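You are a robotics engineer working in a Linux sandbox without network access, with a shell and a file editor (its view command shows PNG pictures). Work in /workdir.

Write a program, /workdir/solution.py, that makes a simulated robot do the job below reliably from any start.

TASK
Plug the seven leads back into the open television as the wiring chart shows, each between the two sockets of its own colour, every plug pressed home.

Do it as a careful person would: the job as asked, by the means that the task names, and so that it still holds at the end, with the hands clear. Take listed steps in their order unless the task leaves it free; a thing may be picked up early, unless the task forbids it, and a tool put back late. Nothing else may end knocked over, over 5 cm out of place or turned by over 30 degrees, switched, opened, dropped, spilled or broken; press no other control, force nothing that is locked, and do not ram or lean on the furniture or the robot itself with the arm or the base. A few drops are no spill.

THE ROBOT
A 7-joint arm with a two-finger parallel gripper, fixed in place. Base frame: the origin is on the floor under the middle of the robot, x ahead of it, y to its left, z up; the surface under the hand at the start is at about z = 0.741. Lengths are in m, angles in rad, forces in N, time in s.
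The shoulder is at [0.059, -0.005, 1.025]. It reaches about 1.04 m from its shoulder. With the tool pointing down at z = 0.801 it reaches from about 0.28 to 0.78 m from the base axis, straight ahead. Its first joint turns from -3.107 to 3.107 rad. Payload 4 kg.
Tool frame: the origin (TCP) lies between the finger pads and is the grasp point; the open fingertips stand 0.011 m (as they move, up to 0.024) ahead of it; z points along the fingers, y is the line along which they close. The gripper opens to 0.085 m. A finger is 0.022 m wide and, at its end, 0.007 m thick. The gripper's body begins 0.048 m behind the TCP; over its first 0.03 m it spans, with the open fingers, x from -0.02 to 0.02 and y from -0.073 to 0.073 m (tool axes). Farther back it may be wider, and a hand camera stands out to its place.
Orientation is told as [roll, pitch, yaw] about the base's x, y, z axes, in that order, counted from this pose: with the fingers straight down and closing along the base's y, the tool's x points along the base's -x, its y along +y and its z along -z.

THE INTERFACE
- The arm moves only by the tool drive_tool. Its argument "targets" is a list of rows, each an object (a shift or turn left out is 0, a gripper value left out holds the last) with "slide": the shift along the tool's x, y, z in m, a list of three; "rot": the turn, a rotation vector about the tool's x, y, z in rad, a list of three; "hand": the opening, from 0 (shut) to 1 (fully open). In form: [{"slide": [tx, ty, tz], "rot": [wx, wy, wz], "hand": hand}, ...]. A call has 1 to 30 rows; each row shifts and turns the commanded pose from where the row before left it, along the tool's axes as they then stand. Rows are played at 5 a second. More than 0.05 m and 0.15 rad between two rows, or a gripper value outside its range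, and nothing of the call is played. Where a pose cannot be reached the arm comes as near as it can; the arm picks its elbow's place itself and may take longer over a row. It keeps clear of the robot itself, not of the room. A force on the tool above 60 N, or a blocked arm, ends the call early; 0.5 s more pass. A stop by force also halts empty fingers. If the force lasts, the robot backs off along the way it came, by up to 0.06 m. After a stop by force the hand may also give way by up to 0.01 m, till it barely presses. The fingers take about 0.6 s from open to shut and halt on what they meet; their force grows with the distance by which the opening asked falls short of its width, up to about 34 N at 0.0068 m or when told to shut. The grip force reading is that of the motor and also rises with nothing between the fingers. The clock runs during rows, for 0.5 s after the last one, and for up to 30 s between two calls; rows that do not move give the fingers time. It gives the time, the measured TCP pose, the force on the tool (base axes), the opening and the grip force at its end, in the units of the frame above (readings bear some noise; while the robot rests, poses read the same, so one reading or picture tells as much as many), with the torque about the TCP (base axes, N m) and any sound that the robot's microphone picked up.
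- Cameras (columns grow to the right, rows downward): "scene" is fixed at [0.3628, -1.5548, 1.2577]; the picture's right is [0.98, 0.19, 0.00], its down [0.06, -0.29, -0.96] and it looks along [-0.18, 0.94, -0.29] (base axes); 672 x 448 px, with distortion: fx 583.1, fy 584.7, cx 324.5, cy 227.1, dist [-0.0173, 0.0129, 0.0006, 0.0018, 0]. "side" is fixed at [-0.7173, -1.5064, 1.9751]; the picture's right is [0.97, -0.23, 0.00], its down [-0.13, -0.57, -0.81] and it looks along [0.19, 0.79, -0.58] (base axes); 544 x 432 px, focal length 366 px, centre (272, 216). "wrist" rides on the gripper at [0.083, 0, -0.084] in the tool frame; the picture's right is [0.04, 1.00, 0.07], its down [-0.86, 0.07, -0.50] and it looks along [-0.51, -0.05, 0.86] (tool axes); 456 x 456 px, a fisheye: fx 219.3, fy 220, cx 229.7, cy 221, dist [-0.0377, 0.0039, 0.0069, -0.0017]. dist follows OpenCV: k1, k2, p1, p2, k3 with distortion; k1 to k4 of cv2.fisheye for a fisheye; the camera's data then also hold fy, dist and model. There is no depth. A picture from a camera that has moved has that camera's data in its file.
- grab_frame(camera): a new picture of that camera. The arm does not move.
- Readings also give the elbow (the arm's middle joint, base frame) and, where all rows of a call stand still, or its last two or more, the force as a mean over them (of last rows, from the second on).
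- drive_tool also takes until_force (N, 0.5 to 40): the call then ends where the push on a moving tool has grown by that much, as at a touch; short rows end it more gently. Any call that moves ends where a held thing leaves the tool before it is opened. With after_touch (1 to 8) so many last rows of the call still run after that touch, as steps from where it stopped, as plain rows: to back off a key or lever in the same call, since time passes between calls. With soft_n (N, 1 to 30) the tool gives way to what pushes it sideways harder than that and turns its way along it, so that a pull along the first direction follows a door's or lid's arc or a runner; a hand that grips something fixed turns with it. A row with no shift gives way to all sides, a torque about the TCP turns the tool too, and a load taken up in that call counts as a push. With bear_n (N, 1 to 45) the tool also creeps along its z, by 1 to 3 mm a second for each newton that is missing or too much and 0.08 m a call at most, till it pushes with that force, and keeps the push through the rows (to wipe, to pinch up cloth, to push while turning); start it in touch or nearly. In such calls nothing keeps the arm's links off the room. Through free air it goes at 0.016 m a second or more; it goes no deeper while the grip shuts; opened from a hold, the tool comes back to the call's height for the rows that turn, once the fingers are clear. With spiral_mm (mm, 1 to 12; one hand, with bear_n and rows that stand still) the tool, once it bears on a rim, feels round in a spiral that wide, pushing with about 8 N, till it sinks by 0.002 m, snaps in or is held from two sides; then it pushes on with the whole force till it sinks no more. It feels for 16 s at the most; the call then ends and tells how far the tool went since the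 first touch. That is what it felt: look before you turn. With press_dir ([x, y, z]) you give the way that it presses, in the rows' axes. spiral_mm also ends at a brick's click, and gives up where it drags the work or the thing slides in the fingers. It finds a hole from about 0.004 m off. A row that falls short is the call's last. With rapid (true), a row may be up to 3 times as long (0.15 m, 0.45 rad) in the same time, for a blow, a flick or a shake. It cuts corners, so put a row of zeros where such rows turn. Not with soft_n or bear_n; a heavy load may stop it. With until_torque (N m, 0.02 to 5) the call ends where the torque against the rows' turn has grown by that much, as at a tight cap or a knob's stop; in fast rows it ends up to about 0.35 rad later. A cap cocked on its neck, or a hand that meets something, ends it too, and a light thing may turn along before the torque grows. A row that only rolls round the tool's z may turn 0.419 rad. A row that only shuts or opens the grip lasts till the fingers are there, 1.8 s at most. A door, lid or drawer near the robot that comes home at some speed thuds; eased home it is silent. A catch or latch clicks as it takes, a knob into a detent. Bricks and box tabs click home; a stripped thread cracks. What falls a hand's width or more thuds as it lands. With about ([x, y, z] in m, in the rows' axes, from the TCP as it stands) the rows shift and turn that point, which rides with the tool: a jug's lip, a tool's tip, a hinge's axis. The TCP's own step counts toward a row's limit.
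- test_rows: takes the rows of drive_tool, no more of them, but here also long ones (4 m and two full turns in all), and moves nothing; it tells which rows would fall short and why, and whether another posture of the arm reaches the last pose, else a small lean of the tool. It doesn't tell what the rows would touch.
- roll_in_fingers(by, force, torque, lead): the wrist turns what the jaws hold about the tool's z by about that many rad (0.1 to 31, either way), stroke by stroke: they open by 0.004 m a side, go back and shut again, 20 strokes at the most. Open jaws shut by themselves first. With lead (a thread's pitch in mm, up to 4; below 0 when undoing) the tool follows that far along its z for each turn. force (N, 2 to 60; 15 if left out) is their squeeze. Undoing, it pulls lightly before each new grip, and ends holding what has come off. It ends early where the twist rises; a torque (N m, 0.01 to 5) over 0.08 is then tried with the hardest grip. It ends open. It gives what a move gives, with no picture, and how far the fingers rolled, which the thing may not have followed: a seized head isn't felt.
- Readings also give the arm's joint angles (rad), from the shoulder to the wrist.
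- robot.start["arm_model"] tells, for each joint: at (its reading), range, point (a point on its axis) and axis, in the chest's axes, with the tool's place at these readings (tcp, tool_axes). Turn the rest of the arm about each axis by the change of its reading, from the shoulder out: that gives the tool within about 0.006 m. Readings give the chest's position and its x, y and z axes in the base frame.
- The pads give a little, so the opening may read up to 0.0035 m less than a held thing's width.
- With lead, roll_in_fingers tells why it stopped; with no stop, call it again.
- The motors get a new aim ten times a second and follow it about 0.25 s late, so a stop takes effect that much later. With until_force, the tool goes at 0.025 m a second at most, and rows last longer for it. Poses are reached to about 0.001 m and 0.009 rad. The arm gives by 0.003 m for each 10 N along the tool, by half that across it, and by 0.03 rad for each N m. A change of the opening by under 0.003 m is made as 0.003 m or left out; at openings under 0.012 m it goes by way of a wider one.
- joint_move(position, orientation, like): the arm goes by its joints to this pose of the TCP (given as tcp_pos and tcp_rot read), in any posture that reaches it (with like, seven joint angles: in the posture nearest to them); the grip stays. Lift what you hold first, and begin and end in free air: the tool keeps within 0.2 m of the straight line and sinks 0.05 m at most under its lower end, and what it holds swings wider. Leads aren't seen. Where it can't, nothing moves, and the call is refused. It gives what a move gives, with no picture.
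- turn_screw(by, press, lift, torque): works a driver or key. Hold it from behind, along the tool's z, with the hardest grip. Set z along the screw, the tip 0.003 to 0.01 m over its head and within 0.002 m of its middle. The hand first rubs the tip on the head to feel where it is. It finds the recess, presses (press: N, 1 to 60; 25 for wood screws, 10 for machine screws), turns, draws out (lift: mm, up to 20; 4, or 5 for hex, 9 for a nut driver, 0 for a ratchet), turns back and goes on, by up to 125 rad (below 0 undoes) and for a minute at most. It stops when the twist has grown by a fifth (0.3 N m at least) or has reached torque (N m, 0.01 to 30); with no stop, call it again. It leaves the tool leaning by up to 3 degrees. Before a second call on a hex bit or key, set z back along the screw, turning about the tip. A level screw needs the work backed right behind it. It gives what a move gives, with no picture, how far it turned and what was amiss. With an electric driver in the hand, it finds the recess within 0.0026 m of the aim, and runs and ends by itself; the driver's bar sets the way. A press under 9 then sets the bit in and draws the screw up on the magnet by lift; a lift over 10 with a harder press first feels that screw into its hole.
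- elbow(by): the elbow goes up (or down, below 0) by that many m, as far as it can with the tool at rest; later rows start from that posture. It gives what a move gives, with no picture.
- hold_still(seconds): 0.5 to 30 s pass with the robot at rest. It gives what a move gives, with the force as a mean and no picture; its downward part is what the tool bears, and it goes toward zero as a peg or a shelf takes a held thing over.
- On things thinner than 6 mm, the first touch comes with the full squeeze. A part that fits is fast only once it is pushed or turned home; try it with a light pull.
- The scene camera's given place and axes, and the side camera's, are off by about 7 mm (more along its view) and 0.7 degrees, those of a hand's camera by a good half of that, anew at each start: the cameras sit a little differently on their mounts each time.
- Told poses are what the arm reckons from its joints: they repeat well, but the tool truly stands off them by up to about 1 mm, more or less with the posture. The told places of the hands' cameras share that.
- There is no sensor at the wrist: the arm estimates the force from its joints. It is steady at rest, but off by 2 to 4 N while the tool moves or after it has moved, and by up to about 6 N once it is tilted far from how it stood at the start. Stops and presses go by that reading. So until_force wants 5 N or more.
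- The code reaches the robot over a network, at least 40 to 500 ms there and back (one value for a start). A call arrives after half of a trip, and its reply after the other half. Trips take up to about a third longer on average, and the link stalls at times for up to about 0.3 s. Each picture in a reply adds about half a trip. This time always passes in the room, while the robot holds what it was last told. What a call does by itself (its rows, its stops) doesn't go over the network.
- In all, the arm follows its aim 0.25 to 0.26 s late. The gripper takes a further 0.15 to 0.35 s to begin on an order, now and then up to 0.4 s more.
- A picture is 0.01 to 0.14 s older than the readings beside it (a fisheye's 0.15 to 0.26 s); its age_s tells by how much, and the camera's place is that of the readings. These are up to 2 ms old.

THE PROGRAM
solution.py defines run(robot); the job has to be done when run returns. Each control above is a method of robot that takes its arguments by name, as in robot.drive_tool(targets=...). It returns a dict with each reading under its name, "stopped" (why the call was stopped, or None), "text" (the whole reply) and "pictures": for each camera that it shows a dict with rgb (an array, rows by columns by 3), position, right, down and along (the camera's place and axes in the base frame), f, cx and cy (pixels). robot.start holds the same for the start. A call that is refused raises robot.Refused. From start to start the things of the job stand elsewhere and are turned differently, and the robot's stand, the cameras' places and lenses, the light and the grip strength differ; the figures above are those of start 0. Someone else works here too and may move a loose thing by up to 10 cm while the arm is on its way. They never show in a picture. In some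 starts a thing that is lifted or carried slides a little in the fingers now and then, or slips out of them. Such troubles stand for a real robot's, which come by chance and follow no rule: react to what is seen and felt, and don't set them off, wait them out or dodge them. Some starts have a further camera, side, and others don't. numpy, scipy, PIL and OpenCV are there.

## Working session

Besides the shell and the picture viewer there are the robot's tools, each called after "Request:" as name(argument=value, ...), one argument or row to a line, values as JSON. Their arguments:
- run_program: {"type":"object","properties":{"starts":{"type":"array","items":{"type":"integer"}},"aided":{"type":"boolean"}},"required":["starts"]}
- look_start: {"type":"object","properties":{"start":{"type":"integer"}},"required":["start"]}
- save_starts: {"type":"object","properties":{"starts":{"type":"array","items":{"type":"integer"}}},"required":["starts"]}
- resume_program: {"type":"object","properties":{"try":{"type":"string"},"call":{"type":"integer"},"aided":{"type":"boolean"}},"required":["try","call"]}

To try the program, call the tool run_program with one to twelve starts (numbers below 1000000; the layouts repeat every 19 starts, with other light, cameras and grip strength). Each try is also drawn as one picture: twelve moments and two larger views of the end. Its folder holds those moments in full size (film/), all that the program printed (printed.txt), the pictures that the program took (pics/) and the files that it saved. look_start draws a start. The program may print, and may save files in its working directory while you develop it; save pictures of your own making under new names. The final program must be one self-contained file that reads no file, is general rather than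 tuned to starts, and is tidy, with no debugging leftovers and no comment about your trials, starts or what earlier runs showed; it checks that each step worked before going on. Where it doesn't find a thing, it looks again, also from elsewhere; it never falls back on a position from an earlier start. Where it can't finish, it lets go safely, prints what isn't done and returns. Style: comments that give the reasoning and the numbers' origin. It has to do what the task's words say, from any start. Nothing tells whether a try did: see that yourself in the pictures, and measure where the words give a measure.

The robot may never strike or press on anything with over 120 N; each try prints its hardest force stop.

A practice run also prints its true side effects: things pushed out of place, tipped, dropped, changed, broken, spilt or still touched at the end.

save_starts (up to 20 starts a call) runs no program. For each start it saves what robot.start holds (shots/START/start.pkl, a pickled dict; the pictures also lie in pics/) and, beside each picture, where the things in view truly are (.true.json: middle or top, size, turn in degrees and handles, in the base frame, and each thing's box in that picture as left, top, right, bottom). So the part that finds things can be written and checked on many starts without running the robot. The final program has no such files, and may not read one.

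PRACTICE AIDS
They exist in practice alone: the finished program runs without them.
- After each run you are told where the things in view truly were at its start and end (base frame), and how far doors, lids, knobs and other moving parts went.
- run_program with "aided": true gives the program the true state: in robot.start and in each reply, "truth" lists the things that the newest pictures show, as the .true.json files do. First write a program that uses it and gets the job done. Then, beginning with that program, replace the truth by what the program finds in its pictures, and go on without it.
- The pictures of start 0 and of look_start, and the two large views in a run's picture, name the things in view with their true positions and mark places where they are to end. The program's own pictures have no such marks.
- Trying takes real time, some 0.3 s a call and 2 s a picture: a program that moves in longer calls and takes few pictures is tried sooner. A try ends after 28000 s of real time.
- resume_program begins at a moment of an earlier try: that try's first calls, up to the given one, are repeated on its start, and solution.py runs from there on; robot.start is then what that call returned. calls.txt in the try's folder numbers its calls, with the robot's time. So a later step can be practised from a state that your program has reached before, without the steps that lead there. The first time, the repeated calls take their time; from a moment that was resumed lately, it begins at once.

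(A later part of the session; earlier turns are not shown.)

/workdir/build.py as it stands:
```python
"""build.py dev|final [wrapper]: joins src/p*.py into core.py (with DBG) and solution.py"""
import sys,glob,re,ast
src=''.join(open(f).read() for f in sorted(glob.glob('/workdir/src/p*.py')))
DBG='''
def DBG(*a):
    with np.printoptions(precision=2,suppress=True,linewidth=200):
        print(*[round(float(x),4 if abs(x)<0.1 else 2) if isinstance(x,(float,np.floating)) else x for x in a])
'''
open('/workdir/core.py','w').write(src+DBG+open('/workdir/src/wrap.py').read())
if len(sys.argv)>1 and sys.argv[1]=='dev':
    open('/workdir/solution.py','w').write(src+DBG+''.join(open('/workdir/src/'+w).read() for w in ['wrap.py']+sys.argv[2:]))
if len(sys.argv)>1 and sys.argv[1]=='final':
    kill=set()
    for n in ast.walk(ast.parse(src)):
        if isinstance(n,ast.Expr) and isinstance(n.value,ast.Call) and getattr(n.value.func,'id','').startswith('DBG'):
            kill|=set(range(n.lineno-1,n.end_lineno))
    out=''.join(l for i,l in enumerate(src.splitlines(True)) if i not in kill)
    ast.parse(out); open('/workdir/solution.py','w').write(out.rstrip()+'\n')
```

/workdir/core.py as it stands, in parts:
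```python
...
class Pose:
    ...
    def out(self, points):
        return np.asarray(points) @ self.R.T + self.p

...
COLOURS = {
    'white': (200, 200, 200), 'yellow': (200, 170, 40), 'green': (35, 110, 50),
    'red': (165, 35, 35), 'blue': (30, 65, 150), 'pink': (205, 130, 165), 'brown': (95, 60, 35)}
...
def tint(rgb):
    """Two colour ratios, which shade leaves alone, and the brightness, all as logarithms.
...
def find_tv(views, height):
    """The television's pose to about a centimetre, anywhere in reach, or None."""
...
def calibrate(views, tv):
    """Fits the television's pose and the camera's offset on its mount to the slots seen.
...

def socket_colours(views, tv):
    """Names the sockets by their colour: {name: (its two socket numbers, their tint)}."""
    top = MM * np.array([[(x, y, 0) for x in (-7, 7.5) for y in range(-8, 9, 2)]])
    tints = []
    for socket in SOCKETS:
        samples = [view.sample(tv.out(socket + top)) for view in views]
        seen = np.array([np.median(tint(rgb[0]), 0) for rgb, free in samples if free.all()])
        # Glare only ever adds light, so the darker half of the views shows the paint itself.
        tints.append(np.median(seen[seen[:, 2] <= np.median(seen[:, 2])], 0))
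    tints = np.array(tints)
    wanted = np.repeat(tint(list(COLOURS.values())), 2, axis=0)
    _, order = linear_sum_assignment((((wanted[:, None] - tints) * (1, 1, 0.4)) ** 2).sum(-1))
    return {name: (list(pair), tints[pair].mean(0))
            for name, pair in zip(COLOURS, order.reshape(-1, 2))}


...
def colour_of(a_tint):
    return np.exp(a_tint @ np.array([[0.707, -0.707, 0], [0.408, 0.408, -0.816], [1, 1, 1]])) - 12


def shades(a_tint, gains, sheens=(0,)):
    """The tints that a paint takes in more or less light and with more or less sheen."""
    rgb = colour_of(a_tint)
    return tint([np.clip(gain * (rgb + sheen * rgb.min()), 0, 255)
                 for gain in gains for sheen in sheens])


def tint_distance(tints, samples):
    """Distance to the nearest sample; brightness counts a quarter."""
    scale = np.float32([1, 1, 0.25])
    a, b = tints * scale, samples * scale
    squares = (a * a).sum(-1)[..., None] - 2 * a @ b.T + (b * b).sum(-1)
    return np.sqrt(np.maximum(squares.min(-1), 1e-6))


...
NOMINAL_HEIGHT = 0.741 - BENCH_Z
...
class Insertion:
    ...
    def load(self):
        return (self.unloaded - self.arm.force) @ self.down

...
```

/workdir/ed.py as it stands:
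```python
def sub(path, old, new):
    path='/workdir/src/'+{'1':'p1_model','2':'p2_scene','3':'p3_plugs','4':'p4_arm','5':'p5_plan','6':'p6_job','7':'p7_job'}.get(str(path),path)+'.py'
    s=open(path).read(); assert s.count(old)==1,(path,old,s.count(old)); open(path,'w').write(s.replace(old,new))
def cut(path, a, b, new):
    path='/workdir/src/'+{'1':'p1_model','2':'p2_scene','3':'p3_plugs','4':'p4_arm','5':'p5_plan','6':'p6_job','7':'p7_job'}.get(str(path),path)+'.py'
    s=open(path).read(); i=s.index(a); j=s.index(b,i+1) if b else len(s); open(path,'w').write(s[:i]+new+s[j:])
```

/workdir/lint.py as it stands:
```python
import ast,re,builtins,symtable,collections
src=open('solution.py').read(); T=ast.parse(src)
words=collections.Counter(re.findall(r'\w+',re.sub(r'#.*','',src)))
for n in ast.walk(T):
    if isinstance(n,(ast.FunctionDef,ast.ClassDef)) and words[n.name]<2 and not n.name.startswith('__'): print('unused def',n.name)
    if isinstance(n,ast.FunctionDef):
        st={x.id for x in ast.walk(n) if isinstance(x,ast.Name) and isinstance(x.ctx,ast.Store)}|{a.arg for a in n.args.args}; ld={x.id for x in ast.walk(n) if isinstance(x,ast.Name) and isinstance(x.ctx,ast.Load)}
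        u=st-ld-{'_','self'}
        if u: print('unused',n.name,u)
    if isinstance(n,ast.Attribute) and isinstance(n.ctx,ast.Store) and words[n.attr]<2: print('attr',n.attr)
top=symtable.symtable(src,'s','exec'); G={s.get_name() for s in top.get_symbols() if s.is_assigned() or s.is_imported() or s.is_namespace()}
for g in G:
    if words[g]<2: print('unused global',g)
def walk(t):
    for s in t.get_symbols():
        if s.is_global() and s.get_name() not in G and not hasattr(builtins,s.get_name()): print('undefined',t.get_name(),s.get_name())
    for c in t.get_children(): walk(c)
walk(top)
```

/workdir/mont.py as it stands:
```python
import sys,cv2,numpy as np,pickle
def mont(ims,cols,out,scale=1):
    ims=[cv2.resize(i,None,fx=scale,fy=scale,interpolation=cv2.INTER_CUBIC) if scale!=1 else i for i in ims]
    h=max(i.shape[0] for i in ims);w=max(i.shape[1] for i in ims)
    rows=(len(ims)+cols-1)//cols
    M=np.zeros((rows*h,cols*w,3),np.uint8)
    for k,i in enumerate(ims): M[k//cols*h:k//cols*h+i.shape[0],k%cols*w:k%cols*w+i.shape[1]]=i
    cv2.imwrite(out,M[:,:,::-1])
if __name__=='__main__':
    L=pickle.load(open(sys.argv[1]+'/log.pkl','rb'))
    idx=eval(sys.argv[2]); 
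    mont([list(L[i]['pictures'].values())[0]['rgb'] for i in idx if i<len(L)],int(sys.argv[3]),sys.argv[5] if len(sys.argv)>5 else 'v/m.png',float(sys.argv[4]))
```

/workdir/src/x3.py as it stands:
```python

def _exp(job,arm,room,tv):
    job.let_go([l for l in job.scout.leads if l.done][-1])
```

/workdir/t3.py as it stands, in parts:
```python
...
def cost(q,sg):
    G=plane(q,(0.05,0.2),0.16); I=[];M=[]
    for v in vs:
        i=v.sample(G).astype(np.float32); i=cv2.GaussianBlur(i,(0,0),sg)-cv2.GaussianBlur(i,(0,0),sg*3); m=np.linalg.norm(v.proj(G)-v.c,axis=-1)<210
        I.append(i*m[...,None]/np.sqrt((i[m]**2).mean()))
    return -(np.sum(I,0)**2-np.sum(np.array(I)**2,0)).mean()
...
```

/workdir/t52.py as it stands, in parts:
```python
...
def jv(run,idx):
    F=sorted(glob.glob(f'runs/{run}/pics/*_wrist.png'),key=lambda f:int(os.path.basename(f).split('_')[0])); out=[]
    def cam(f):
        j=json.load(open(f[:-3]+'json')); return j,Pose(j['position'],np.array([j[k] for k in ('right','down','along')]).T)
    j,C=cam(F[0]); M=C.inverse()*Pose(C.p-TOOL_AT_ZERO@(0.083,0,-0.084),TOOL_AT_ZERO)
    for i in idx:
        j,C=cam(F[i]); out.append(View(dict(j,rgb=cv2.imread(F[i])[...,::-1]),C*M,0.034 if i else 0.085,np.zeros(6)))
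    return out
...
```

View /workdir/v/m.png

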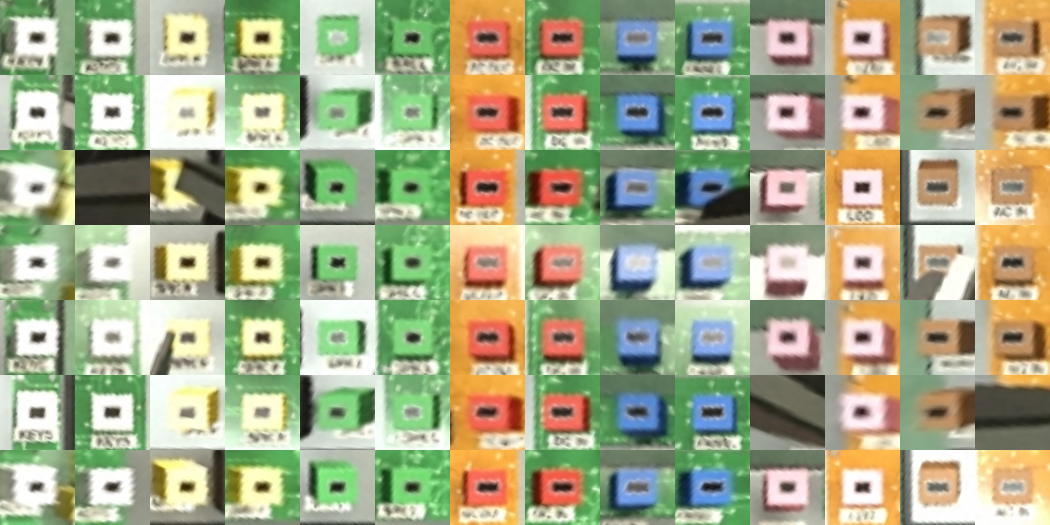

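```bash
cd /workdir && export OMP_NUM_THREADS=1 OPENBLAS_NUM_THREADS=1 && cat > t58.py <<'E'
from d import *
T=pickle.load(open('v/tints.pkl','rb')); C=np.array(list(COLOURS.values()),float)
M=np.array([colour_of(t) for t in np.array(list(T.values())).mean(0)]); print(M.round())
perms=np.array(list(itertools.permutations(range(7))))
def test(name,cost):
    r=[]
    for run,t in T.items():
        c=cost(t); tot=c[np.arange(7),perms].sum(1); r.append((round(float(tot[1:].min()-tot[0]),3),run[9:]))
    print(name,sorted(r)[:4])
test('old',lambda t:(((tint(C)[:,None]-t)*(1,1,0.4))**2).sum(-1))
for nm,R in (('C',C),('M',M)):
  for gains,sheens in (((0.7,1,1.4,2),(0,)),((0.7,1,1.4,2),(0,0.5)),(np.geomspace(0.7,2,9),(-0.4,0)),(np.geomspace(1,3,9),(0,0.5,1))):
    test(f'{nm} {np.round(gains,1)} {sheens}',lambda t:np.array([tint_distance(t,shades(tint(c),gains,sheens)) for c in R]))
E
python3 t58.py; grep -n "COLOURS" src/*.py | grep -v x
```

```text
[[234. 235. 231.]
 [235. 216.  92.]
 [ 83. 146.  86.]
 [196.  72.  63.]
 [ 75. 107. 170.]
 [223. 157. 174.]
 [143. 108.  85.]]
old [(-0.064, '105'), (0.113, '42'), (0.121, '28'), (0.127, '106')]
C [0.7 1.  1.4 2. ] (0,) [(0.0, '105'), (0.025, '106'), (0.037, '42'), (0.082, '16')]
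C [0.7 1.  1.4 2. ] (0, 0.5) [(0.0, '105'), (0.069, '106'), (0.088, '42'), (0.108, '29')]
C [0.7 0.8 0.9 1.  1.2 1.3 1.5 1.8 2. ] (-0.4, 0) [(0.004, '105'), (0.028, '106'), (0.049, '42'), (0.083, '16')]
C [1.  1.1 1.3 1.5 1.7 2.  2.3 2.6 3. ] (0, 0.5, 1) [(-0.001, '105'), (0.072, '106'), (0.089, '102'), (0.089, '42')]
M [0.7 1.  1.4 2. ] (0,) [(0.015, '105'), (0.083, '42'), (0.103, '106'), (0.112, '101')]
M [0.7 1.  1.4 2. ] (0, 0.5) [(0.018, '105'), (0.1, '42'), (0.134, '101'), (0.15, '14')]
M [0.7 0.8 0.9 1.  1.2 1.3 1.5 1.8 2. ] (-0.4, 0) [(0.013, '105'), (0.107, '42'), (0.112, '106'), (0.139, '104')]
M [1.  1.1 1.3 1.5 1.7 2.  2.3 2.6 3. ] (0, 0.5, 1) [(0.018, '105'), (0.106, '106'), (0.122, '42'), (0.126, '104')]
src/p1_model.py:130:COLOURS = {
src/p2_scene.py:130:        cv2.line(drawing, ends[0], ends[1], COLOURS[name])
src/p2_scene.py:132:            cv2.rectangle(drawing, end - (2, 1), end + (2, 1), COLOURS[name], -1)
src/p2_scene.py:240:            for name, pair in zip(COLOURS, order.reshape(-1, 2))}
src/p7_job.py:403:    missing = [name for name in COLOURS if name not in done]
```

```bash
cd /workdir && export OMP_NUM_THREADS=1 OPENBLAS_NUM_THREADS=1 && sed -i '/^for nm,R/,$d' t58.py && cat >> t58.py <<'E'
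def f(t,e,w):
    return np.column_stack([t[:,:2]/(np.hypot(*t[:,:2].T)[:,None]+e),w*t[:,2]])
for e in (0.05,0.1,0.2,0.4):
  for w in (0.5,1,2): test(f'{e} {w}',lambda t:((f(tint(C),e,w)[:,None]-f(t,e,w))**2).sum(-1))
for w in (0.7,1,1.5): test(f'plain {w}',lambda t:(((tint(C)[:,None]-t)*(1,1,w))**2).sum(-1))
E
python3 t58.py | tail -16
```

```text
old [(-0.064, '105'), (0.113, '42'), (0.121, '28'), (0.127, '106')]
0.05 0.5 [(0.142, '45'), (0.214, '107'), (0.219, '100'), (0.241, '29')]
0.05 1 [(0.133, '45'), (0.216, '107'), (0.219, '100'), (0.241, '29')]
0.05 2 [(0.096, '45'), (0.216, '100'), (0.223, '107'), (0.229, '35')]
0.1 0.5 [(0.15, '45'), (0.196, '100'), (0.198, '107'), (0.214, '29')]
0.1 1 [(0.14, '45'), (0.195, '100'), (0.2, '107'), (0.214, '29')]
0.1 2 [(0.103, '45'), (0.192, '100'), (0.193, '102'), (0.195, '35')]
0.2 0.5 [(0.162, '45'), (0.164, '100'), (0.179, '107'), (0.18, '29')]
0.2 1 [(0.153, '45'), (0.163, '100'), (0.18, '29'), (0.181, '107')]
0.2 2 [(0.116, '45'), (0.151, '102'), (0.156, '35'), (0.16, '100')]
0.4 0.5 [(0.127, '100'), (0.136, '105'), (0.143, '29'), (0.155, '107')]
0.4 1 [(0.126, '100'), (0.142, '29'), (0.155, '105'), (0.155, '45')]
0.4 2 [(0.11, '102'), (0.114, '35'), (0.118, '45'), (0.123, '100')]
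plain 0.7 [(0.056, '105'), (0.13, '42'), (0.147, '106'), (0.151, '101')]
plain 1 [(0.069, '105'), (0.157, '42'), (0.173, '101'), (0.179, '106')]
plain 1.5 [(0.101, '105'), (0.223, '42'), (0.228, '101'), (0.257, '106')]
```

```bash
cd /workdir && export OMP_NUM_THREADS=1 OPENBLAS_NUM_THREADS=1 && python3 - <<'E'
from ed import *
sub(2,'''    tints = np.array(tints)
    wanted = np.repeat(tint(list(COLOURS.values())), 2, axis=0)
    _, order = linear_sum_assignment((((wanted[:, None] - tints) * (1, 1, 0.4)) ** 2).sum(-1))
''','''    tints = np.array(tints)
    wanted = np.repeat(tint(list(COLOURS.values())), 2, axis=0)
    _, order = linear_sum_assignment(((hues(wanted)[:, None] - hues(tints)) ** 2).sum(-1))
''')
sub(2,'def socket_colours(views, tv):','''def hues(tints):
    """Tints with their strength evened out, since a bright light washes colours out."""
    strength = np.linalg.norm(tints[:, :2], axis=1, keepdims=True) + 0.2    # white stays near 0
    return np.hstack([tints[:, :2] / strength, tints[:, 2:]])


def socket_colours(views, tv):''')
E
python3 build.py; cat > t59.py <<'E'
from t52 import *
lsa=core.linear_sum_assignment; M=[]
def spy(c):
    c=c.copy(); base=c[lsa(c)].sum(); m=9
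    for k in range(14):
        d=c.copy(); d[k//2*2:k//2*2+2,k]=99; m=min(m,d[lsa(d)].sum()-base)
    M.append((round(float(m),2),run[9:])); return lsa(c)
core.linear_sum_assignment=spy
for d in sorted(glob.glob('runs/017_*')+glob.glob('runs/02[01]_*')):
    run=os.path.basename(d); V=jv(run,range(8)); tv,m=calibrate(V[2:8],find_tv(V[:2],NOMINAL_HEIGHT)); socket_colours(V[2:8],tv)
print(sorted(M))
E
python3 t59.py; python3 mkx2.py 017_start17 "[2,3,4,5,6,7,9,8]" "_exp(job,arm,sc.room,tv)"; python3 build.py dev x2.py x3.py
```

```text
[(0.12, '45'), (0.13, '100'), (0.14, '29'), (0.16, '107'), (0.18, '26'), (0.19, '102'), (0.19, '103'), (0.19, '38'), (0.2, '16'), (0.2, '28'), (0.2, '35'), (0.21, '17'), (0.21, '30'), (0.22, '12'), (0.22, '32'), (0.23, '39'), (0.24, '111'), (0.25, '105'), (0.25, '21'), (0.25, '22'), (0.26, '106'), (0.26, '25'), (0.27, '108'), (0.27, '13'), (0.27, '15'), (0.27, '27'), (0.28, '110'), (0.28, '14'), (0.28, '23'), (0.29, '104'), (0.29, '43'), (0.3, '109'), (0.3, '18'), (0.3, '42'), (0.32, '36'), (0.33, '101')]
```

Request:
resume_program(
  try="017_start17",
  call=580,
)

```text
start 17: the program ran to its end; ended at 1150 s after 8 calls; force stops 0; side effects: none; picture: runs/026_start17/film.png
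truly, at the start (base frame, m): brown lead middle [0.58, 0.085, 0.742]; brown plug middle [0.464, 0.134, 0.745], turned -114.0 degrees; brown plug middle [0.696, 0.038, 0.745], turned -115.0 degrees; pink lead middle [0.6, 0.18, 0.744]; pink plug middle [0.477, 0.171, 0.745], turned -92.0 degrees; pink plug middle [0.716, 0.219, 0.745], turned -64.0 degrees; red lead middle [0.649, 0.175, 0.742]; red plug middle [0.521, 0.214, 0.745], turned -106.0 degrees; red plug middle [0.777, 0.139, 0.745], turned -105.0 degrees; blue lead middle [0.413, -0.548, 0.742]; blue plug middle [0.288, -0.51, 0.745], turned -106.0 degrees; blue plug middle [0.539, -0.584, 0.745], turned -106.0 degrees; green lead middle [0.535, 0.28, 0.742]; green plug middle [0.401, 0.278, 0.745], turned -88.0 degrees; green plug middle [0.668, 0.286, 0.745], turned -88.0 degrees; yellow lead middle [0.507, -0.411, 0.742]
truly, at the end (base frame, m): brown lead middle [0.58, 0.085, 0.742]; brown plug middle [0.464, 0.134, 0.745], turned -114.0 degrees; brown plug middle [0.696, 0.038, 0.745], turned -115.0 degrees; pink lead middle [0.636, 0.177, 0.742]; pink plug middle [0.512, 0.174, 0.745], turned -85.0 degrees; pink plug middle [0.76, 0.175, 0.745], turned -94.0 degrees; red lead middle [0.632, 0.241, 0.746]; red plug middle [0.508, 0.28, 0.747], turned -104.0 degrees; red plug middle [0.76, 0.205, 0.746], turned -106.0 degrees; blue lead middle [0.422, -0.284, 0.792]; blue plug middle [0.35, -0.377, 0.747], turned -23.0 degrees; blue plug middle [0.501, -0.242, 0.785], turned -104.0 degrees; green lead middle [0.39, -0.116, 0.843]; green plug middle [0.383, -0.073, 0.785], turned 79.0 degrees; green plug middle [0.434, -0.172, 0.785], turned -104.0 degrees; yellow lead middle [0.401, -0.163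, 0.833]
0.0282 [-0.11 -0.33 -3.2 ] [ 94.27 -10.29  28.26] None
d 2 None True [ 94. -10.  28.] [ 0.6  0.  -0.8] [-0. -0. -3.] 38 
d 2 10 True [ 64. -11.  38.] [ 0.6  0.  -0.8] [ 1.  0. -1.] 38 
d 15 8 True [ 64. -11. 194.] [ 0.01  0.   -1.  ] [-2. -1. -2.] 38 
d 1 None True [ 64. -11. 193.] [ 0.  0. -1.] [-1. -1. -1.] 38 
END pic 2 call 8 real 25 cpu 4
```

```bash
cd /workdir && export OMP_NUM_THREADS=1 OPENBLAS_NUM_THREADS=1 && python3 build.py final && python3 lint.py; awk 'length>100' solution.py; python3 build.py dev && timeout 500 python3 t28.py 22 red 2>&1 | tail -3
```

```text
unused def run
unused global run
   posture -0.039 31
   posture 0.13 28
slots {}
```

Request:
run_program(
  starts=[100,106,107,111,112,113,114,115,116,117,118,39],
  aided=true,
)

```text
start 100: the program ran to its end; ended at 1774 s after 963 calls; force stops 0; side effects: none; picture: runs/027_start100/film.png
truly, at the start (base frame, m): brown lead middle [0.568, 0.212, 0.735]; brown plug middle [0.446, 0.245, 0.74], turned -105.0 degrees; brown plug middle [0.689, 0.178, 0.737], turned -106.0 degrees; pink lead middle [0.6, 0.36, 0.734]; pink plug middle [0.479, 0.334, 0.737], turned -77.0 degrees; pink plug middle [0.721, 0.388, 0.737], turned -77.0 degrees; red lead middle [0.488, 0.251, 0.734]; red plug middle [0.354, 0.26, 0.737], turned -93.0 degrees; red plug middle [0.621, 0.245, 0.737], turned -93.0 degrees; blue lead middle [0.558, -0.439, 0.734]; blue plug middle [0.431, -0.473, 0.737], turned -74.0 degrees; blue plug middle [0.683, -0.403, 0.737], turned -74.0 degrees; green lead middle [0.505, 0.386, 0.734]; green plug middle [0.372, 0.376, 0.737], turned -85.0 degrees; green plug middle [0.638, 0.399, 0.737], turned -85.0 degrees; yellow lead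 middle [0.545, -0.324, 0.734]
truly, at the end (base frame, m): brown lead middle [0.474, 0.181, 0.819]; brown plug middle [0.49, 0.131, 0.778], turned -97.0 degrees; brown plug middle [0.41, 0.181, 0.778], turned -98.0 degrees; pink lead middle [0.575, 0.1, 0.836]; pink plug middle [0.605, 0.05, 0.778], turned -97.0 degrees; pink plug middle [0.552, 0.123, 0.777], turned -99.0 degrees; red lead middle [0.496, -0.003, 0.831]; red plug middle [0.508, -0.073, 0.778], turned 81.0 degrees; red plug middle [0.521, 0.036, 0.778], turned -96.0 degrees; blue lead middle [0.551, -0.096, 0.837]; blue plug middle [0.594, -0.045, 0.777], turned -99.0 degrees; blue plug middle [0.529, -0.128, 0.778], turned -95.0 degrees; green lead middle [0.437, 0.01, 0.817]; green plug middle [0.391, 0.024, 0.778], turned 80.0 degrees; green plug middle [0.453, -0.066, 0.778], turned -97.0 degrees; yellow lead middle [0.419, -0.061, 0.82]
                                                                                                                                                                                                                                                                                                                                                                                                                                                                                                                                                                                                                                                                                                                                                                                                                                                                                                                                                                                                                                                                                                                                                                                                                                                                                                                                                                                                                                                                                                                                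                                                                                                                                                                                                                                                                                                                                                                                                                                                                                                                                                                                                                                                                                                                                                                                                                                                                                                                                                                                                                                                                  .

start 106: the program ran to its end; ended at 1910 s after 911 calls; force stops 0; side effects: none; picture: runs/027_start106/film.png
truly, at the start (base frame, m): brown lead middle [0.499, 0.324, 0.735]; brown plug middle [0.373, 0.331, 0.738], turned -93.0 degrees; brown plug middle [0.625, 0.319, 0.738], turned -93.0 degrees; pink lead middle [0.434, 0.41, 0.736]; pink plug middle [0.311, 0.39, 0.738], turned -80.0 degrees; pink plug middle [0.556, 0.43, 0.74], turned -81.0 degrees; red lead middle [0.527, 0.395, 0.736]; red plug middle [0.394, 0.404, 0.742], turned -94.0 degrees; red plug middle [0.661, 0.388, 0.738], turned -94.0 degrees; blue lead middle [0.499, -0.354, 0.735]; blue plug middle [0.371, -0.384, 0.738], turned -77.0 degrees;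 blue plug middle [0.626, -0.323, 0.738], turned -77.0 degrees; green lead middle [0.508, 0.441, 0.735]; green plug middle [0.374, 0.452, 0.738], turned -94.0 degrees; green plug middle [0.641, 0.434, 0.738], turned -94.0 degrees; yellow lead middle [0.643, -0.177, 0.735]
truly, at the end (base frame, m): brown lead middle [0.492, 0.237, 0.833]; brown plug middle [0.517, 0.207, 0.778], turned -85.0 degrees; brown plug middle [0.429, 0.242, 0.779], turned 94.0 degrees; pink lead middle [0.606, 0.189, 0.839]; pink plug middle [0.645, 0.148, 0.778], turned -86.0 degrees; pink plug middle [0.579, 0.211, 0.778], turned -88.0 degrees; red lead middle [0.571, 0.049, 0.839]; red plug middle [0.565, 0.119, 0.779], turned -86.0 degrees; red plug middle [0.571, 0.01, 0.778], turned -85.0 degrees; blue lead middle [0.617, -0.004, 0.838]; blue plug middle [0.651, 0.053, 0.779], turned -86.0 degrees; blue plug middle [0.602, -0.04, 0.778], turned -85.0 degrees; green lead middle [0.461, 0.048, 0.838]; green plug middle [0.438, 0.085, 0.779], turned 96.0 degrees; green plug middle [0.516, 0.006, 0.779], turned -86.0 degrees; yellow lead middle [0.459, -0.039, 0.829]
                                                                                                                                                                                                                                                                                                                                                                                                                                                                                                                                                                                                                                                                                                                                                                                                                                                                                                                                                                                                                                                                                                                                                                                                                                                                             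                                                                                                                                                                                                                                                                                                                                                                                                                                                                                                                                                                                                                                                                                                                                                                                                                                                                                                                                                                                                                                                                                                                                                                                                                                                                                                                     .

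start 107: the program ran to its end; ended at 1729 s after 903 calls; force stops 0; side effects: none; picture: runs/027_start107/film.png
truly, at the start (base frame, m): brown lead middle [0.359, 0.277, 0.745]; brown plug middle [0.236, 0.249, 0.748], turned -77.0 degrees; brown plug middle [0.481, 0.306, 0.748], turned -77.0 degrees; pink lead middle [0.408, 0.38, 0.745]; pink plug middle [0.291, 0.338, 0.748], turned -70.0 degrees; pink plug middle [0.524, 0.423, 0.748], turned -70.0 degrees; red lead middle [0.405, 0.304, 0.745]; red plug middle [0.275, 0.275, 0.748], turned -77.0 degrees; red plug middle [0.535, 0.336, 0.748], turned -77.0 degrees; blue lead middle [0.615, -0.348, 0.745]; blue plug middle [0.485, -0.332, 0.748], turned -96.0 degrees; blue plug middle [0.746, -0.36, 0.748], turned -96.0 degrees; green lead middle [0.46, 0.456, 0.745]; green plug middle [0.328, 0.438, 0.748], turned -82.0 degrees; green plug middle [0.593, 0.476, 0.748], turned -82.0 degrees; yellow lead middle [0.622, -0.202, 0.745]
truly, at the end (base frame, m): brown lead middle [0.311, 0.141, 0.838]; brown plug middle [0.374, 0.158, 0.788], turned 110.0 degrees; brown plug middle [0.279, 0.167, 0.788], turned -69.0 degrees; pink lead middle [0.463, 0.17, 0.842]; pink plug middle [0.513, 0.138, 0.788], turned -69.0 degrees; pink plug middle [0.432, 0.18, 0.788], turned -71.0 degrees; red lead middle [0.441, 0.044, 0.842]; red plug middle [0.482, -0.015, 0.788], turned 108.0 degrees; red plug middle [0.444, 0.088, 0.788], turned -69.0 degrees; blue lead middle [0.527, -0.013, 0.852]; blue plug middle [0.546, 0.048, 0.788], turned 112.0 degrees; blue plug middle [0.525, -0.054, 0.789], turned -70.0 degrees; green lead middle [0.38, 0.025, 0.836]; green plug middle [0.333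, 0.019, 0.788], turned 108.0 degrees; green plug middle [0.43, -0.033, 0.789], turned -70.0 degrees; yellow lead middle [0.395, -0.068, 0.851]
                                                                                                                                                                                                                                                                                                                                                                                                                                                                                                                                                                                                                                                                                                                                                                                                                                                                                                                                                                                                                                                                                                                                                                                                                                                                                                                                                                                                                                                                                                                                                                                                                                                                                                                                                                                                                                                                                                                                                                                                                                                                                                                                                                                                                                                                                                                                                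                                                                                                                                                                                                                                                  .

start 111: the program ran to its end; ended at 1964 s after 1001 calls; force stops 0; side effects: none; picture: runs/027_start111/film.png
truly, at the start (base frame, m): brown lead middle [0.432, 0.095, 0.741]; brown plug middle [0.31, 0.126, 0.744], turned -104.0 degrees; brown plug middle [0.554, 0.067, 0.744], turned -104.0 degrees; pink lead middle [0.41, 0.167, 0.741]; pink plug middle [0.286, 0.172, 0.744], turned -92.0 degrees; pink plug middle [0.534, 0.162, 0.744], turned -94.0 degrees; red lead middle [0.512, 0.162, 0.743]; red plug middle [0.393, 0.217, 0.744], turned -124.0 degrees; red plug middle [0.641, 0.133, 0.744], turned -98.0 degrees; blue lead middle [0.371, -0.55, 0.742]; blue plug middle [0.25, -0.5, 0.746], turned -112.0 degrees; blue plug middle [0.493, -0.599, 0.744], turned -113.0 degrees; green lead middle [0.494, 0.24, 0.741]; green plug middle [0.36, 0.244, 0.744], turned -91.0 degrees; green plug middle [0.628, 0.239, 0.744], turned -91.0 degrees; yellow lead middle [0.316, -0.433, 0.741]
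truly, at the end (base frame, m): brown lead middle [0.298, 0.0, 0.835]; brown plug middle [0.362, -0.01, 0.784], turned 87.0 degrees; brown plug middle [0.28, 0.036, 0.784], turned -93.0 degrees; pink lead middle [0.453, -0.026, 0.83]; pink plug middle [0.424, -0.015, 0.784], turned 85.0 degrees; pink plug middle [0.48, -0.087, 0.785], turned -95.0 degrees; red lead middle [0.374, -0.176, 0.834]; red plug middle [0.388, -0.213, 0.785], turned 85.0 degrees; red plug middle [0.397, -0.104, 0.786], turned -94.0 degrees; blue lead middle [0.431, -0.232, 0.844]; blue plug middle [0.473, -0.182, 0.785], turned -94.0 degrees; blue plug middle [0.412, -0.267, 0.785], turned -94.0 degrees; green lead middle [0.311, -0.135, 0.834]; green plug middle [0.267, -0.121, 0.785], turned 84.0 degrees; green plug middle [0.333, -0.208, 0.785], turned -95.0 degrees; yellow lead middle [0.299, -0.205, 0.829]
                                                                                                                                                                                                                                                                                                                                                                                                                                                                                                                                                                                                                                                                                                                                                                                                                                                                                                                                                                                                                                                                                                                                                                                                                                                                                                                                                                                                                                                                                                                                                         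                                                                                                                                                                                                                                                                                                                                                                                                                                                                                                                                                                                                                                                                                                                                                                                                                                                                                                                                                                                                                                         .

start 112: the program ran to its end; ended at 5088 s after 2582 calls; force stops 0; side effects: none; picture: runs/027_start112/film.png
truly, at the start (base frame, m): brown lead middle [0.58, 0.085, 0.748]; brown plug middle [0.464, 0.134, 0.751], turned -114.0 degrees; brown plug middle [0.696, 0.038, 0.751], turned -115.0 degrees; pink lead middle [0.6, 0.18, 0.749]; pink plug middle [0.477, 0.171, 0.751], turned -92.0 degrees; pink plug middle [0.716, 0.219, 0.751], turned -64.0 degrees; red lead middle [0.649, 0.176, 0.748]; red plug middle [0.521, 0.214, 0.751], turned -106.0 degrees; red plug middle [0.777, 0.139, 0.751], turned -105.0 degrees; blue lead middle [0.413, -0.548, 0.748]; blue plug middle [0.288, -0.51, 0.751], turned -106.0 degrees; blue plug middle [0.539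, -0.584, 0.751], turned -106.0 degrees; green lead middle [0.535, 0.281, 0.748]; green plug middle [0.401, 0.278, 0.751], turned -88.0 degrees; green plug middle [0.668, 0.286, 0.751], turned -88.0 degrees; yellow lead middle [0.507, -0.411, 0.748]
truly, at the end (base frame, m): brown lead middle [0.498, 0.016, 0.831]; brown plug middle [0.432, 0.04, 0.793], turned 75.0 degrees; brown plug middle [0.503, -0.023, 0.791], turned 75.0 degrees; pink lead middle [0.584, -0.064, 0.847]; pink plug middle [0.562, -0.041, 0.793], turned 71.0 degrees; pink plug middle [0.603, -0.122, 0.791], turned 75.0 degrees; red lead middle [0.453, -0.147, 0.802]; red plug middle [0.384, -0.142, 0.779], turned -173.0 degrees; red plug middle [0.518, -0.121, 0.793], turned 74.0 degrees; blue lead middle [0.562, -0.268, 0.84]; blue plug middle [0.5, -0.285, 0.791], turned -108.0 degrees; blue plug middle [0.577, -0.213, 0.791], turned 72.0 degrees; green lead middle [0.475, -0.16, 0.793]; green plug middle [0.527, -0.194, 0.778], turned -111.0 degrees; green plug middle [0.435, -0.211, 0.791], turned -109.0 degrees; yellow lead middle [0.365, -0.235, 0.814]
                                                                                                                                                                                                                                                                                                                                                                                                                                                                                                                                                                                                                                                                                                                                                                                                                                                                                                                                                                                                                                                                                                                                                                                                                                                                                            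                                                                                                                                                                                                                                                                                                                                                                                                                                                                                                                                                                                                                                                                                                                                                                                                                                                                                                                                                                                                                                                                                                                                                                                                                                                                                                      .

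start 113: the program ran to its end; ended at 1789 s after 1012 calls; force stops 0; side effects: none; picture: runs/027_start113/film.png
truly, at the start (base frame, m): brown lead middle [0.541, 0.15, 0.736]; brown plug middle [0.416, 0.146, 0.739], turned -85.0 degrees; brown plug middle [0.667, 0.147, 0.739], turned -95.0 degrees; pink lead middle [0.453, 0.161, 0.736]; pink plug middle [0.329, 0.161, 0.739], turned -88.0 degrees; pink plug middle [0.577, 0.162, 0.74], turned -89.0 degrees; red lead middle [0.597, 0.178, 0.736]; red plug middle [0.464, 0.171, 0.739], turned -86.0 degrees; red plug middle [0.731, 0.182, 0.739], turned -89.0 degrees; blue lead middle [0.493, -0.497, 0.736]; blue plug middle [0.362, -0.499, 0.739], turned -88.0 degrees; blue plug middle [0.624, -0.498, 0.741], turned -92.0 degrees; green lead middle [0.622, 0.283, 0.736]; green plug middle [0.489, 0.291, 0.739], turned -93.0 degrees; green plug middle [0.756, 0.278, 0.739], turned -93.0 degrees; yellow lead middle [0.562, -0.366, 0.736]
truly, at the end (base frame, m): brown lead middle [0.41, 0.033, 0.826]; brown plug middle [0.392, 0.07, 0.779], turned 88.0 degrees; brown plug middle [0.476, 0.026, 0.779], turned -92.0 degrees; pink lead middle [0.584, -0.014, 0.838]; pink plug middle [0.538, 0.023, 0.779], turned -93.0 degrees; pink plug middle [0.596, -0.048, 0.779], turned 88.0 degrees; red lead middle [0.493, -0.105, 0.831]; red plug middle [0.508, -0.176, 0.779], turned 85.0 degrees; red plug middle [0.513, -0.067, 0.779], turned -91.0 degrees; blue lead middle [0.548, -0.19, 0.843]; blue plug middle [0.592, -0.142, 0.779], turned -93.0 degrees; blue plug middle [0.533, -0.229, 0.78], turned -93.0 degrees; green lead middle [0.4, -0.135, 0.841]; green plug middle [0.384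, -0.087, 0.779], turned 90.0 degrees; green plug middle [0.453, -0.174, 0.779], turned -94.0 degrees; yellow lead middle [0.407, -0.192, 0.842]
                                                                                                                                                                                                                                                                                                                                                                                                                                                                                                                                                                                                                                                                                                                                                                                                                                                                                                                                                                                                                                                                                                                                                                                                                                                                                                                                                                                                                                                                                                                                                                                                                                                                                                                                                                                                                                                                                                                                                                                                                                                                                                                                                                                                                                                                                                                                               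                                                                                                                                                                                                                                                   .

start 114: the program ran to its end; ended at 1884 s after 1017 calls; force stops 0; side effects: none; picture: runs/027_start114/film.png
truly, at the start (base frame, m): brown lead middle [0.448, 0.144, 0.74]; brown plug middle [0.325, 0.174, 0.743], turned -104.0 degrees; brown plug middle [0.57, 0.115, 0.743], turned -104.0 degrees; pink lead middle [0.473, 0.243, 0.74]; pink plug middle [0.352, 0.271, 0.743], turned -102.0 degrees; pink plug middle [0.594, 0.218, 0.743], turned -102.0 degrees; red lead middle [0.562, 0.161, 0.74]; red plug middle [0.439, 0.211, 0.743], turned -112.0 degrees; red plug middle [0.687, 0.113, 0.743], turned -112.0 degrees; blue lead middle [0.329, -0.496, 0.74]; blue plug middle [0.202, -0.464, 0.743], turned -104.0 degrees; blue plug middle [0.456, -0.526, 0.743], turned -104.0 degrees; green lead middle [0.505, 0.305, 0.74]; green plug middle [0.376, 0.341, 0.743], turned -105.0 degrees; green plug middle [0.635, 0.272, 0.743], turned -105.0 degrees; yellow lead middle [0.431, -0.425, 0.74]
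truly, at the end (base frame, m): brown lead middle [0.369, 0.037, 0.833]; brown plug middle [0.433, 0.024, 0.783], turned 84.0 degrees; brown plug middle [0.352, 0.075, 0.783], turned -96.0 degrees; pink lead middle [0.544, -0.021, 0.816]; pink plug middle [0.548, -0.057, 0.783], turned -96.0 degrees; pink plug middle [0.495, 0.017, 0.783], turned -95.0 degrees; red lead middle [0.423, -0.12, 0.824]; red plug middle [0.464, -0.069, 0.784], turned 84.0 degrees; red plug middle [0.451, -0.179, 0.783], turned -97.0 degrees; blue lead middle [0.494, -0.198, 0.845]; blue plug middle [0.537, -0.151, 0.783], turned -96.0 degrees; blue plug middle [0.473, -0.234, 0.783], turned -96.0 degrees; green lead middle [0.379, -0.098, 0.83]; green plug middle [0.334, -0.082, 0.783], turned 82.0 degrees; green plug middle [0.397, -0.172, 0.784], turned -97.0 degrees; yellow lead middle [0.342, -0.195, 0.844]
                                                                                                                                                                                                                                                                                                                                                                                                                                                                                                                                                                                                                                                                                                                                                                                                                                                                                                                                                                                                                                                                                                                                                                                                                                                                                                                                                                                                                                                                                                                                                      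                                                                                                                                                                                                                                                                                                                                                                                                                                                                                                                                                                                                                                                                                                                                                                                                                                                                                                                                                                                                                                            .

start 115: the program ran to its end; ended at 1660 s after 964 calls; force stops 0; side effects: none; picture: runs/027_start115/film.png
truly, at the start (base frame, m): brown lead middle [0.527, 0.06, 0.747]; brown plug middle [0.403, 0.08, 0.749], turned -99.0 degrees; brown plug middle [0.652, 0.042, 0.749], turned -99.0 degrees; pink lead middle [0.602, 0.135, 0.747]; pink plug middle [0.482, 0.166, 0.749], turned -104.0 degrees; pink plug middle [0.723, 0.107, 0.749], turned -104.0 degrees; red lead middle [0.65, 0.077, 0.746]; red plug middle [0.526, 0.126, 0.749], turned -111.0 degrees; red plug middle [0.775, 0.029, 0.749], turned -111.0 degrees; blue lead middle [0.414, -0.548, 0.746]; blue plug middle [0.284, -0.565, 0.749], turned -85.0 degrees; blue plug middle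 [0.544, -0.527, 0.749], turned -82.0 degrees; green lead middle [0.654, 0.182, 0.746]; green plug middle [0.526, 0.221, 0.749], turned -106.0 degrees; green plug middle [0.783, 0.146, 0.749], turned -106.0 degrees; yellow lead middle [0.458, -0.48, 0.747]
truly, at the end (base frame, m): brown lead middle [0.484, -0.042, 0.841]; brown plug middle [0.471, -0.004, 0.789], turned 77.0 degrees; brown plug middle [0.545, -0.063, 0.789], turned -103.0 degrees; pink lead middle [0.624, -0.105, 0.843]; pink plug middle [0.65, -0.158, 0.79], turned -103.0 degrees; pink plug middle [0.605, -0.078, 0.789], turned -104.0 degrees; red lead middle [0.559, -0.201, 0.84]; red plug middle [0.539, -0.268, 0.789], turned -102.0 degrees; red plug middle [0.565, -0.161, 0.789], turned 77.0 degrees; blue lead middle [0.621, -0.296, 0.821]; blue plug middle [0.628, -0.25, 0.789], turned -105.0 degrees; blue plug middle [0.554, -0.325, 0.789], turned -105.0 degrees; green lead middle [0.442, -0.207, 0.852]; green plug middle [0.434, -0.157, 0.789], turned 79.0 degrees; green plug middle [0.486, -0.255, 0.79], turned -105.0 degrees; yellow lead middle [0.431, -0.295, 0.845]
                                                                                                                                                                                                                                                                                                                                                                                                                                                                                                                                                                                                                                                                                                                                                                                                                                                                                                                                                                                                                                                                                                                                                                                                                                                                             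                                                                                                                                                                                                                                                                                                                                                                                                                                                                                                                                                                                                                                                                                                                                                                                                                                                                                                                                                                                                                                                                                                                                                                                                                                                                                                                     .

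start 116: the program ran to its end; ended at 1789 s after 866 calls; force stops 0; side effects: none; picture: runs/027_start116/film.png
truly, at the start (base frame, m): brown lead middle [0.42, 0.221, 0.744]; brown plug middle [0.297, 0.193, 0.746], turned -77.0 degrees; brown plug middle [0.542, 0.251, 0.746], turned -77.0 degrees; pink lead middle [0.387, 0.296, 0.744]; pink plug middle [0.264, 0.28, 0.746], turned -82.0 degrees; pink plug middle [0.51, 0.314, 0.746], turned -82.0 degrees; red lead middle [0.49, 0.29, 0.743]; red plug middle [0.362, 0.254, 0.746], turned -74.0 degrees; red plug middle [0.618, 0.328, 0.746], turned -74.0 degrees; blue lead middle [0.639, -0.435, 0.743]; blue plug middle [0.525, -0.501, 0.746], turned -59.0 degrees; blue plug middle [0.751, -0.368, 0.746], turned -59.0 degrees; green lead middle [0.534, 0.352, 0.743]; green plug middle [0.401, 0.364, 0.746], turned -95.0 degrees; green plug middle [0.668, 0.342, 0.746], turned -95.0 degrees; yellow lead middle [0.626, -0.28, 0.744]
truly, at the end (base frame, m): brown lead middle [0.374, 0.099, 0.837]; brown plug middle [0.439, 0.11, 0.787], turned 107.0 degrees; brown plug middle [0.345, 0.126, 0.787], turned -74.0 degrees; pink lead middle [0.545, 0.095, 0.848]; pink plug middle [0.498, 0.128, 0.787], turned -76.0 degrees; pink plug middle [0.577, 0.081, 0.787], turned -74.0 degrees; red lead middle [0.497, -0.007, 0.839]; red plug middle [0.534, -0.07, 0.787], turned 104.0 degrees; red plug middle [0.504, 0.036, 0.787], turned -73.0 degrees; blue lead middle [0.615, -0.069, 0.839]; blue plug middle [0.603, -0.011, 0.787], turned -75.0 degrees; blue plug middle [0.576, -0.112, 0.787], turned -72.0 degrees; green lead middle [0.417, -0.057, 0.843]; green plug middle [0.388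, -0.025, 0.787], turned 109.0 degrees; green plug middle [0.481, -0.085, 0.787], turned -72.0 degrees; yellow lead middle [0.451, -0.094, 0.832]
                                                                                                                                                                                                                                                                                                                                                                                                                                                                                                                                                                                                                                                                                                                                                                                                                                                                                                                                                                                                                                                                                                                                                                                                                                                                                                                                                                                                                                                                                                                                                                                                                                                                                                                                                                                                                                                                                                                                                                                                                                                                                                                                                                                                                                                                                                                                              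                                                                                                                                                                                                                                                    .

start 117: the program ran to its end; ended at 1927 s after 939 calls; force stops 0; side effects: none; picture: runs/027_start117/film.png
truly, at the start (base frame, m): brown lead middle [0.477, 0.346, 0.741]; brown plug middle [0.364, 0.29, 0.744], turned -63.0 degrees; brown plug middle [0.589, 0.403, 0.744], turned -63.0 degrees; pink lead middle [0.377, 0.382, 0.741]; pink plug middle [0.258, 0.345, 0.744], turned -72.0 degrees; pink plug middle [0.495, 0.42, 0.744], turned -72.0 degrees; red lead middle [0.422, 0.315, 0.741]; red plug middle [0.29, 0.3, 0.744], turned -83.0 degrees; red plug middle [0.555, 0.332, 0.744], turned -83.0 degrees; blue lead middle [0.661, -0.258, 0.741]; blue plug middle [0.53, -0.245, 0.744], turned -95.0 degrees; blue plug middle [0.791, -0.268, 0.744], turned -95.0 degrees; green lead middle [0.343, 0.471, 0.741]; green plug middle [0.216, 0.429, 0.744], turned -71.0 degrees; green plug middle [0.469, 0.516, 0.744], turned -71.0 degrees; yellow lead middle [0.522, -0.218, 0.741]
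truly, at the end (base frame, m): brown lead middle [0.338, 0.166, 0.833]; brown plug middle [0.308, 0.195, 0.784], turned 106.0 degrees; brown plug middle [0.402, 0.179, 0.784], turned -73.0 degrees; pink lead middle [0.493, 0.163, 0.821]; pink plug middle [0.462, 0.197, 0.784], turned -75.0 degrees; pink plug middle [0.54, 0.149, 0.784], turned 107.0 degrees; red lead middle [0.49, 0.027, 0.828]; red plug middle [0.467, 0.104, 0.784], turned 107.0 degrees; red plug middle [0.497, -0.001, 0.785], turned -74.0 degrees; blue lead middle [0.575, -0.005, 0.837]; blue plug middle [0.566, 0.057, 0.785], turned -74.0 degrees; blue plug middle [0.538, -0.044, 0.784], turned -72.0 degrees; green lead middle [0.399, 0.045, 0.832]; green plug middle [0.352, 0.043, 0.785], turned 105.0 degrees; green plug middle [0.444, -0.016, 0.785], turned -74.0 degrees; yellow lead middle [0.41, -0.026, 0.828]
                                                                                                                                                                                                                                                                                                                                                                                                                                                                                                                                                                                                                                                                                                                                                                                                                                                                                                                                                                                                                                                                                                                                                                                                                                                                                                                                                                                                                                                                                                                                                           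                                                                                                                                                                                                                                                                                                                                                                                                                                                                                                                                                                                                                                                                                                                                                                                                                                                                                                                                                                                                                                       .

start 118: the program ran to its end; ended at 4529 s after 2375 calls; force stops 0; side effects: none; picture: runs/027_start118/film.png
truly, at the start (base frame, m): brown lead middle [0.581, -0.021, 0.752]; brown plug middle [0.486, 0.059, 0.754], turned -127.0 degrees; brown plug middle [0.68, -0.098, 0.753], turned -129.0 degrees; pink lead middle [0.578, 0.134, 0.75]; pink plug middle [0.455, 0.148, 0.753], turned -96.0 degrees; pink plug middle [0.702, 0.123, 0.753], turned -96.0 degrees; red lead middle [0.514, 0.101, 0.75]; red plug middle [0.388, 0.143, 0.753], turned -108.0 degrees; red plug middle [0.642, 0.062, 0.753], turned -108.0 degrees; blue lead middle [0.39, -0.598, 0.75]; blue plug middle [0.26, -0.611, 0.753], turned -84.0 degrees; blue plug middle [0.52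, -0.583, 0.753], turned -84.0 degrees; green lead middle [0.555, 0.193, 0.75]; green plug middle [0.422, 0.213, 0.753], turned -98.0 degrees; green plug middle [0.687, 0.177, 0.753], turned -98.0 degrees; yellow lead middle [0.53, -0.498, 0.75]
truly, at the end (base frame, m): brown lead middle [0.429, 0.022, 0.776]; brown plug middle [0.383, -0.035, 0.788], turned -138.0 degrees; brown plug middle [0.48, 0.053, 0.781], turned -78.0 degrees; pink lead middle [0.457, -0.037, 0.84]; pink plug middle [0.476, -0.069, 0.796], turned -77.0 degrees; pink plug middle [0.402, -0.016, 0.797], turned -75.0 degrees; red lead middle [0.401, -0.181, 0.847]; red plug middle [0.401, -0.109, 0.796], turned 104.0 degrees; red plug middle [0.424, -0.215, 0.795], turned -78.0 degrees; blue lead middle [0.47, -0.219, 0.857]; blue plug middle [0.496, -0.162, 0.795], turned -77.0 degrees; blue plug middle [0.462, -0.26, 0.795], turned -78.0 degrees; green lead middle [0.314, -0.191, 0.856]; green plug middle [0.37, -0.228, 0.795], turned 103.0 degrees; green plug middle [0.281, -0.161, 0.796], turned -77.0 degrees; yellow lead middle [0.339, -0.288, 0.839]
                                                                                                                                                                                                                                                                                                                                                                                                                                                                                                                                                                                                                                                                                                                                                                                                                                                                                                                                                                                                                                                                                                                                                                                                                                                                                             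                                                                                                                                                                                                                                                                                                                                                                                                                                                                                                                                                                                                                                                                                                                                                                                                                                                                                                                                                                                                                                                                                                                                                                                                                                                                                                     .

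start 39: the program ran to its end; ended at 1702 s after 961 calls; force stops 0; side effects: none; picture: runs/027_start39/film.png
truly, at the start (base frame, m): brown lead middle [0.527, 0.06, 0.736]; brown plug middle [0.403, 0.08, 0.739], turned -99.0 degrees; brown plug middle [0.652, 0.042, 0.739], turned -99.0 degrees; pink lead middle [0.602, 0.135, 0.736]; pink plug middle [0.482, 0.166, 0.739], turned -104.0 degrees; pink plug middle [0.723, 0.107, 0.739], turned -104.0 degrees; red lead middle [0.65, 0.077, 0.736]; red plug middle [0.526, 0.126, 0.739], turned -111.0 degrees; red plug middle [0.775, 0.029, 0.739], turned -111.0 degrees; blue lead middle [0.414, -0.548, 0.736]; blue plug middle [0.284, -0.565, 0.739], turned -85.0 degrees; blue plug middle [0.544, -0.527, 0.739], turned -82.0 degrees; green lead middle [0.654, 0.182, 0.736]; green plug middle [0.526, 0.221, 0.739], turned -106.0 degrees; green plug middle [0.783, 0.146, 0.739], turned -106.0 degrees; yellow lead middle [0.458, -0.48, 0.736]
truly, at the end (base frame, m): brown lead middle [0.484, -0.042, 0.831]; brown plug middle [0.471, -0.004, 0.779], turned 77.0 degrees; brown plug middle [0.545, -0.064, 0.779], turned -103.0 degrees; pink lead middle [0.63, -0.13, 0.841]; pink plug middle [0.65, -0.158, 0.779], turned 76.0 degrees; pink plug middle [0.605, -0.078, 0.779], turned 75.0 degrees; red lead middle [0.536, -0.216, 0.84]; red plug middle [0.565, -0.161, 0.779], turned -102.0 degrees; red plug middle [0.539, -0.268, 0.779], turned -102.0 degrees; blue lead middle [0.611, -0.305, 0.794]; blue plug middle [0.628, -0.25, 0.779], turned -105.0 degrees; blue plug middle [0.554, -0.325, 0.779], turned 78.0 degrees; green lead middle [0.44, -0.198, 0.838]; green plug middle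 [0.434, -0.157, 0.779], turned 78.0 degrees; green plug middle [0.486, -0.255, 0.779], turned -106.0 degrees; yellow lead middle [0.452, -0.297, 0.824]
                                                                                                                                                                                                                                                                                                                                                                                                                                                                                                                                                                                                                                                                                                                                                                                                                                                                                                                                                                                                                                                                                                                                                                                                                                                                                                                                                                                                                                                                                                                                                                                                                                                                                                                                                                                                                                                                                                                                                                                                                                                                                                                                                                                                                                                                                                                                       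                                                                                                                                                                                                                                                           .
```

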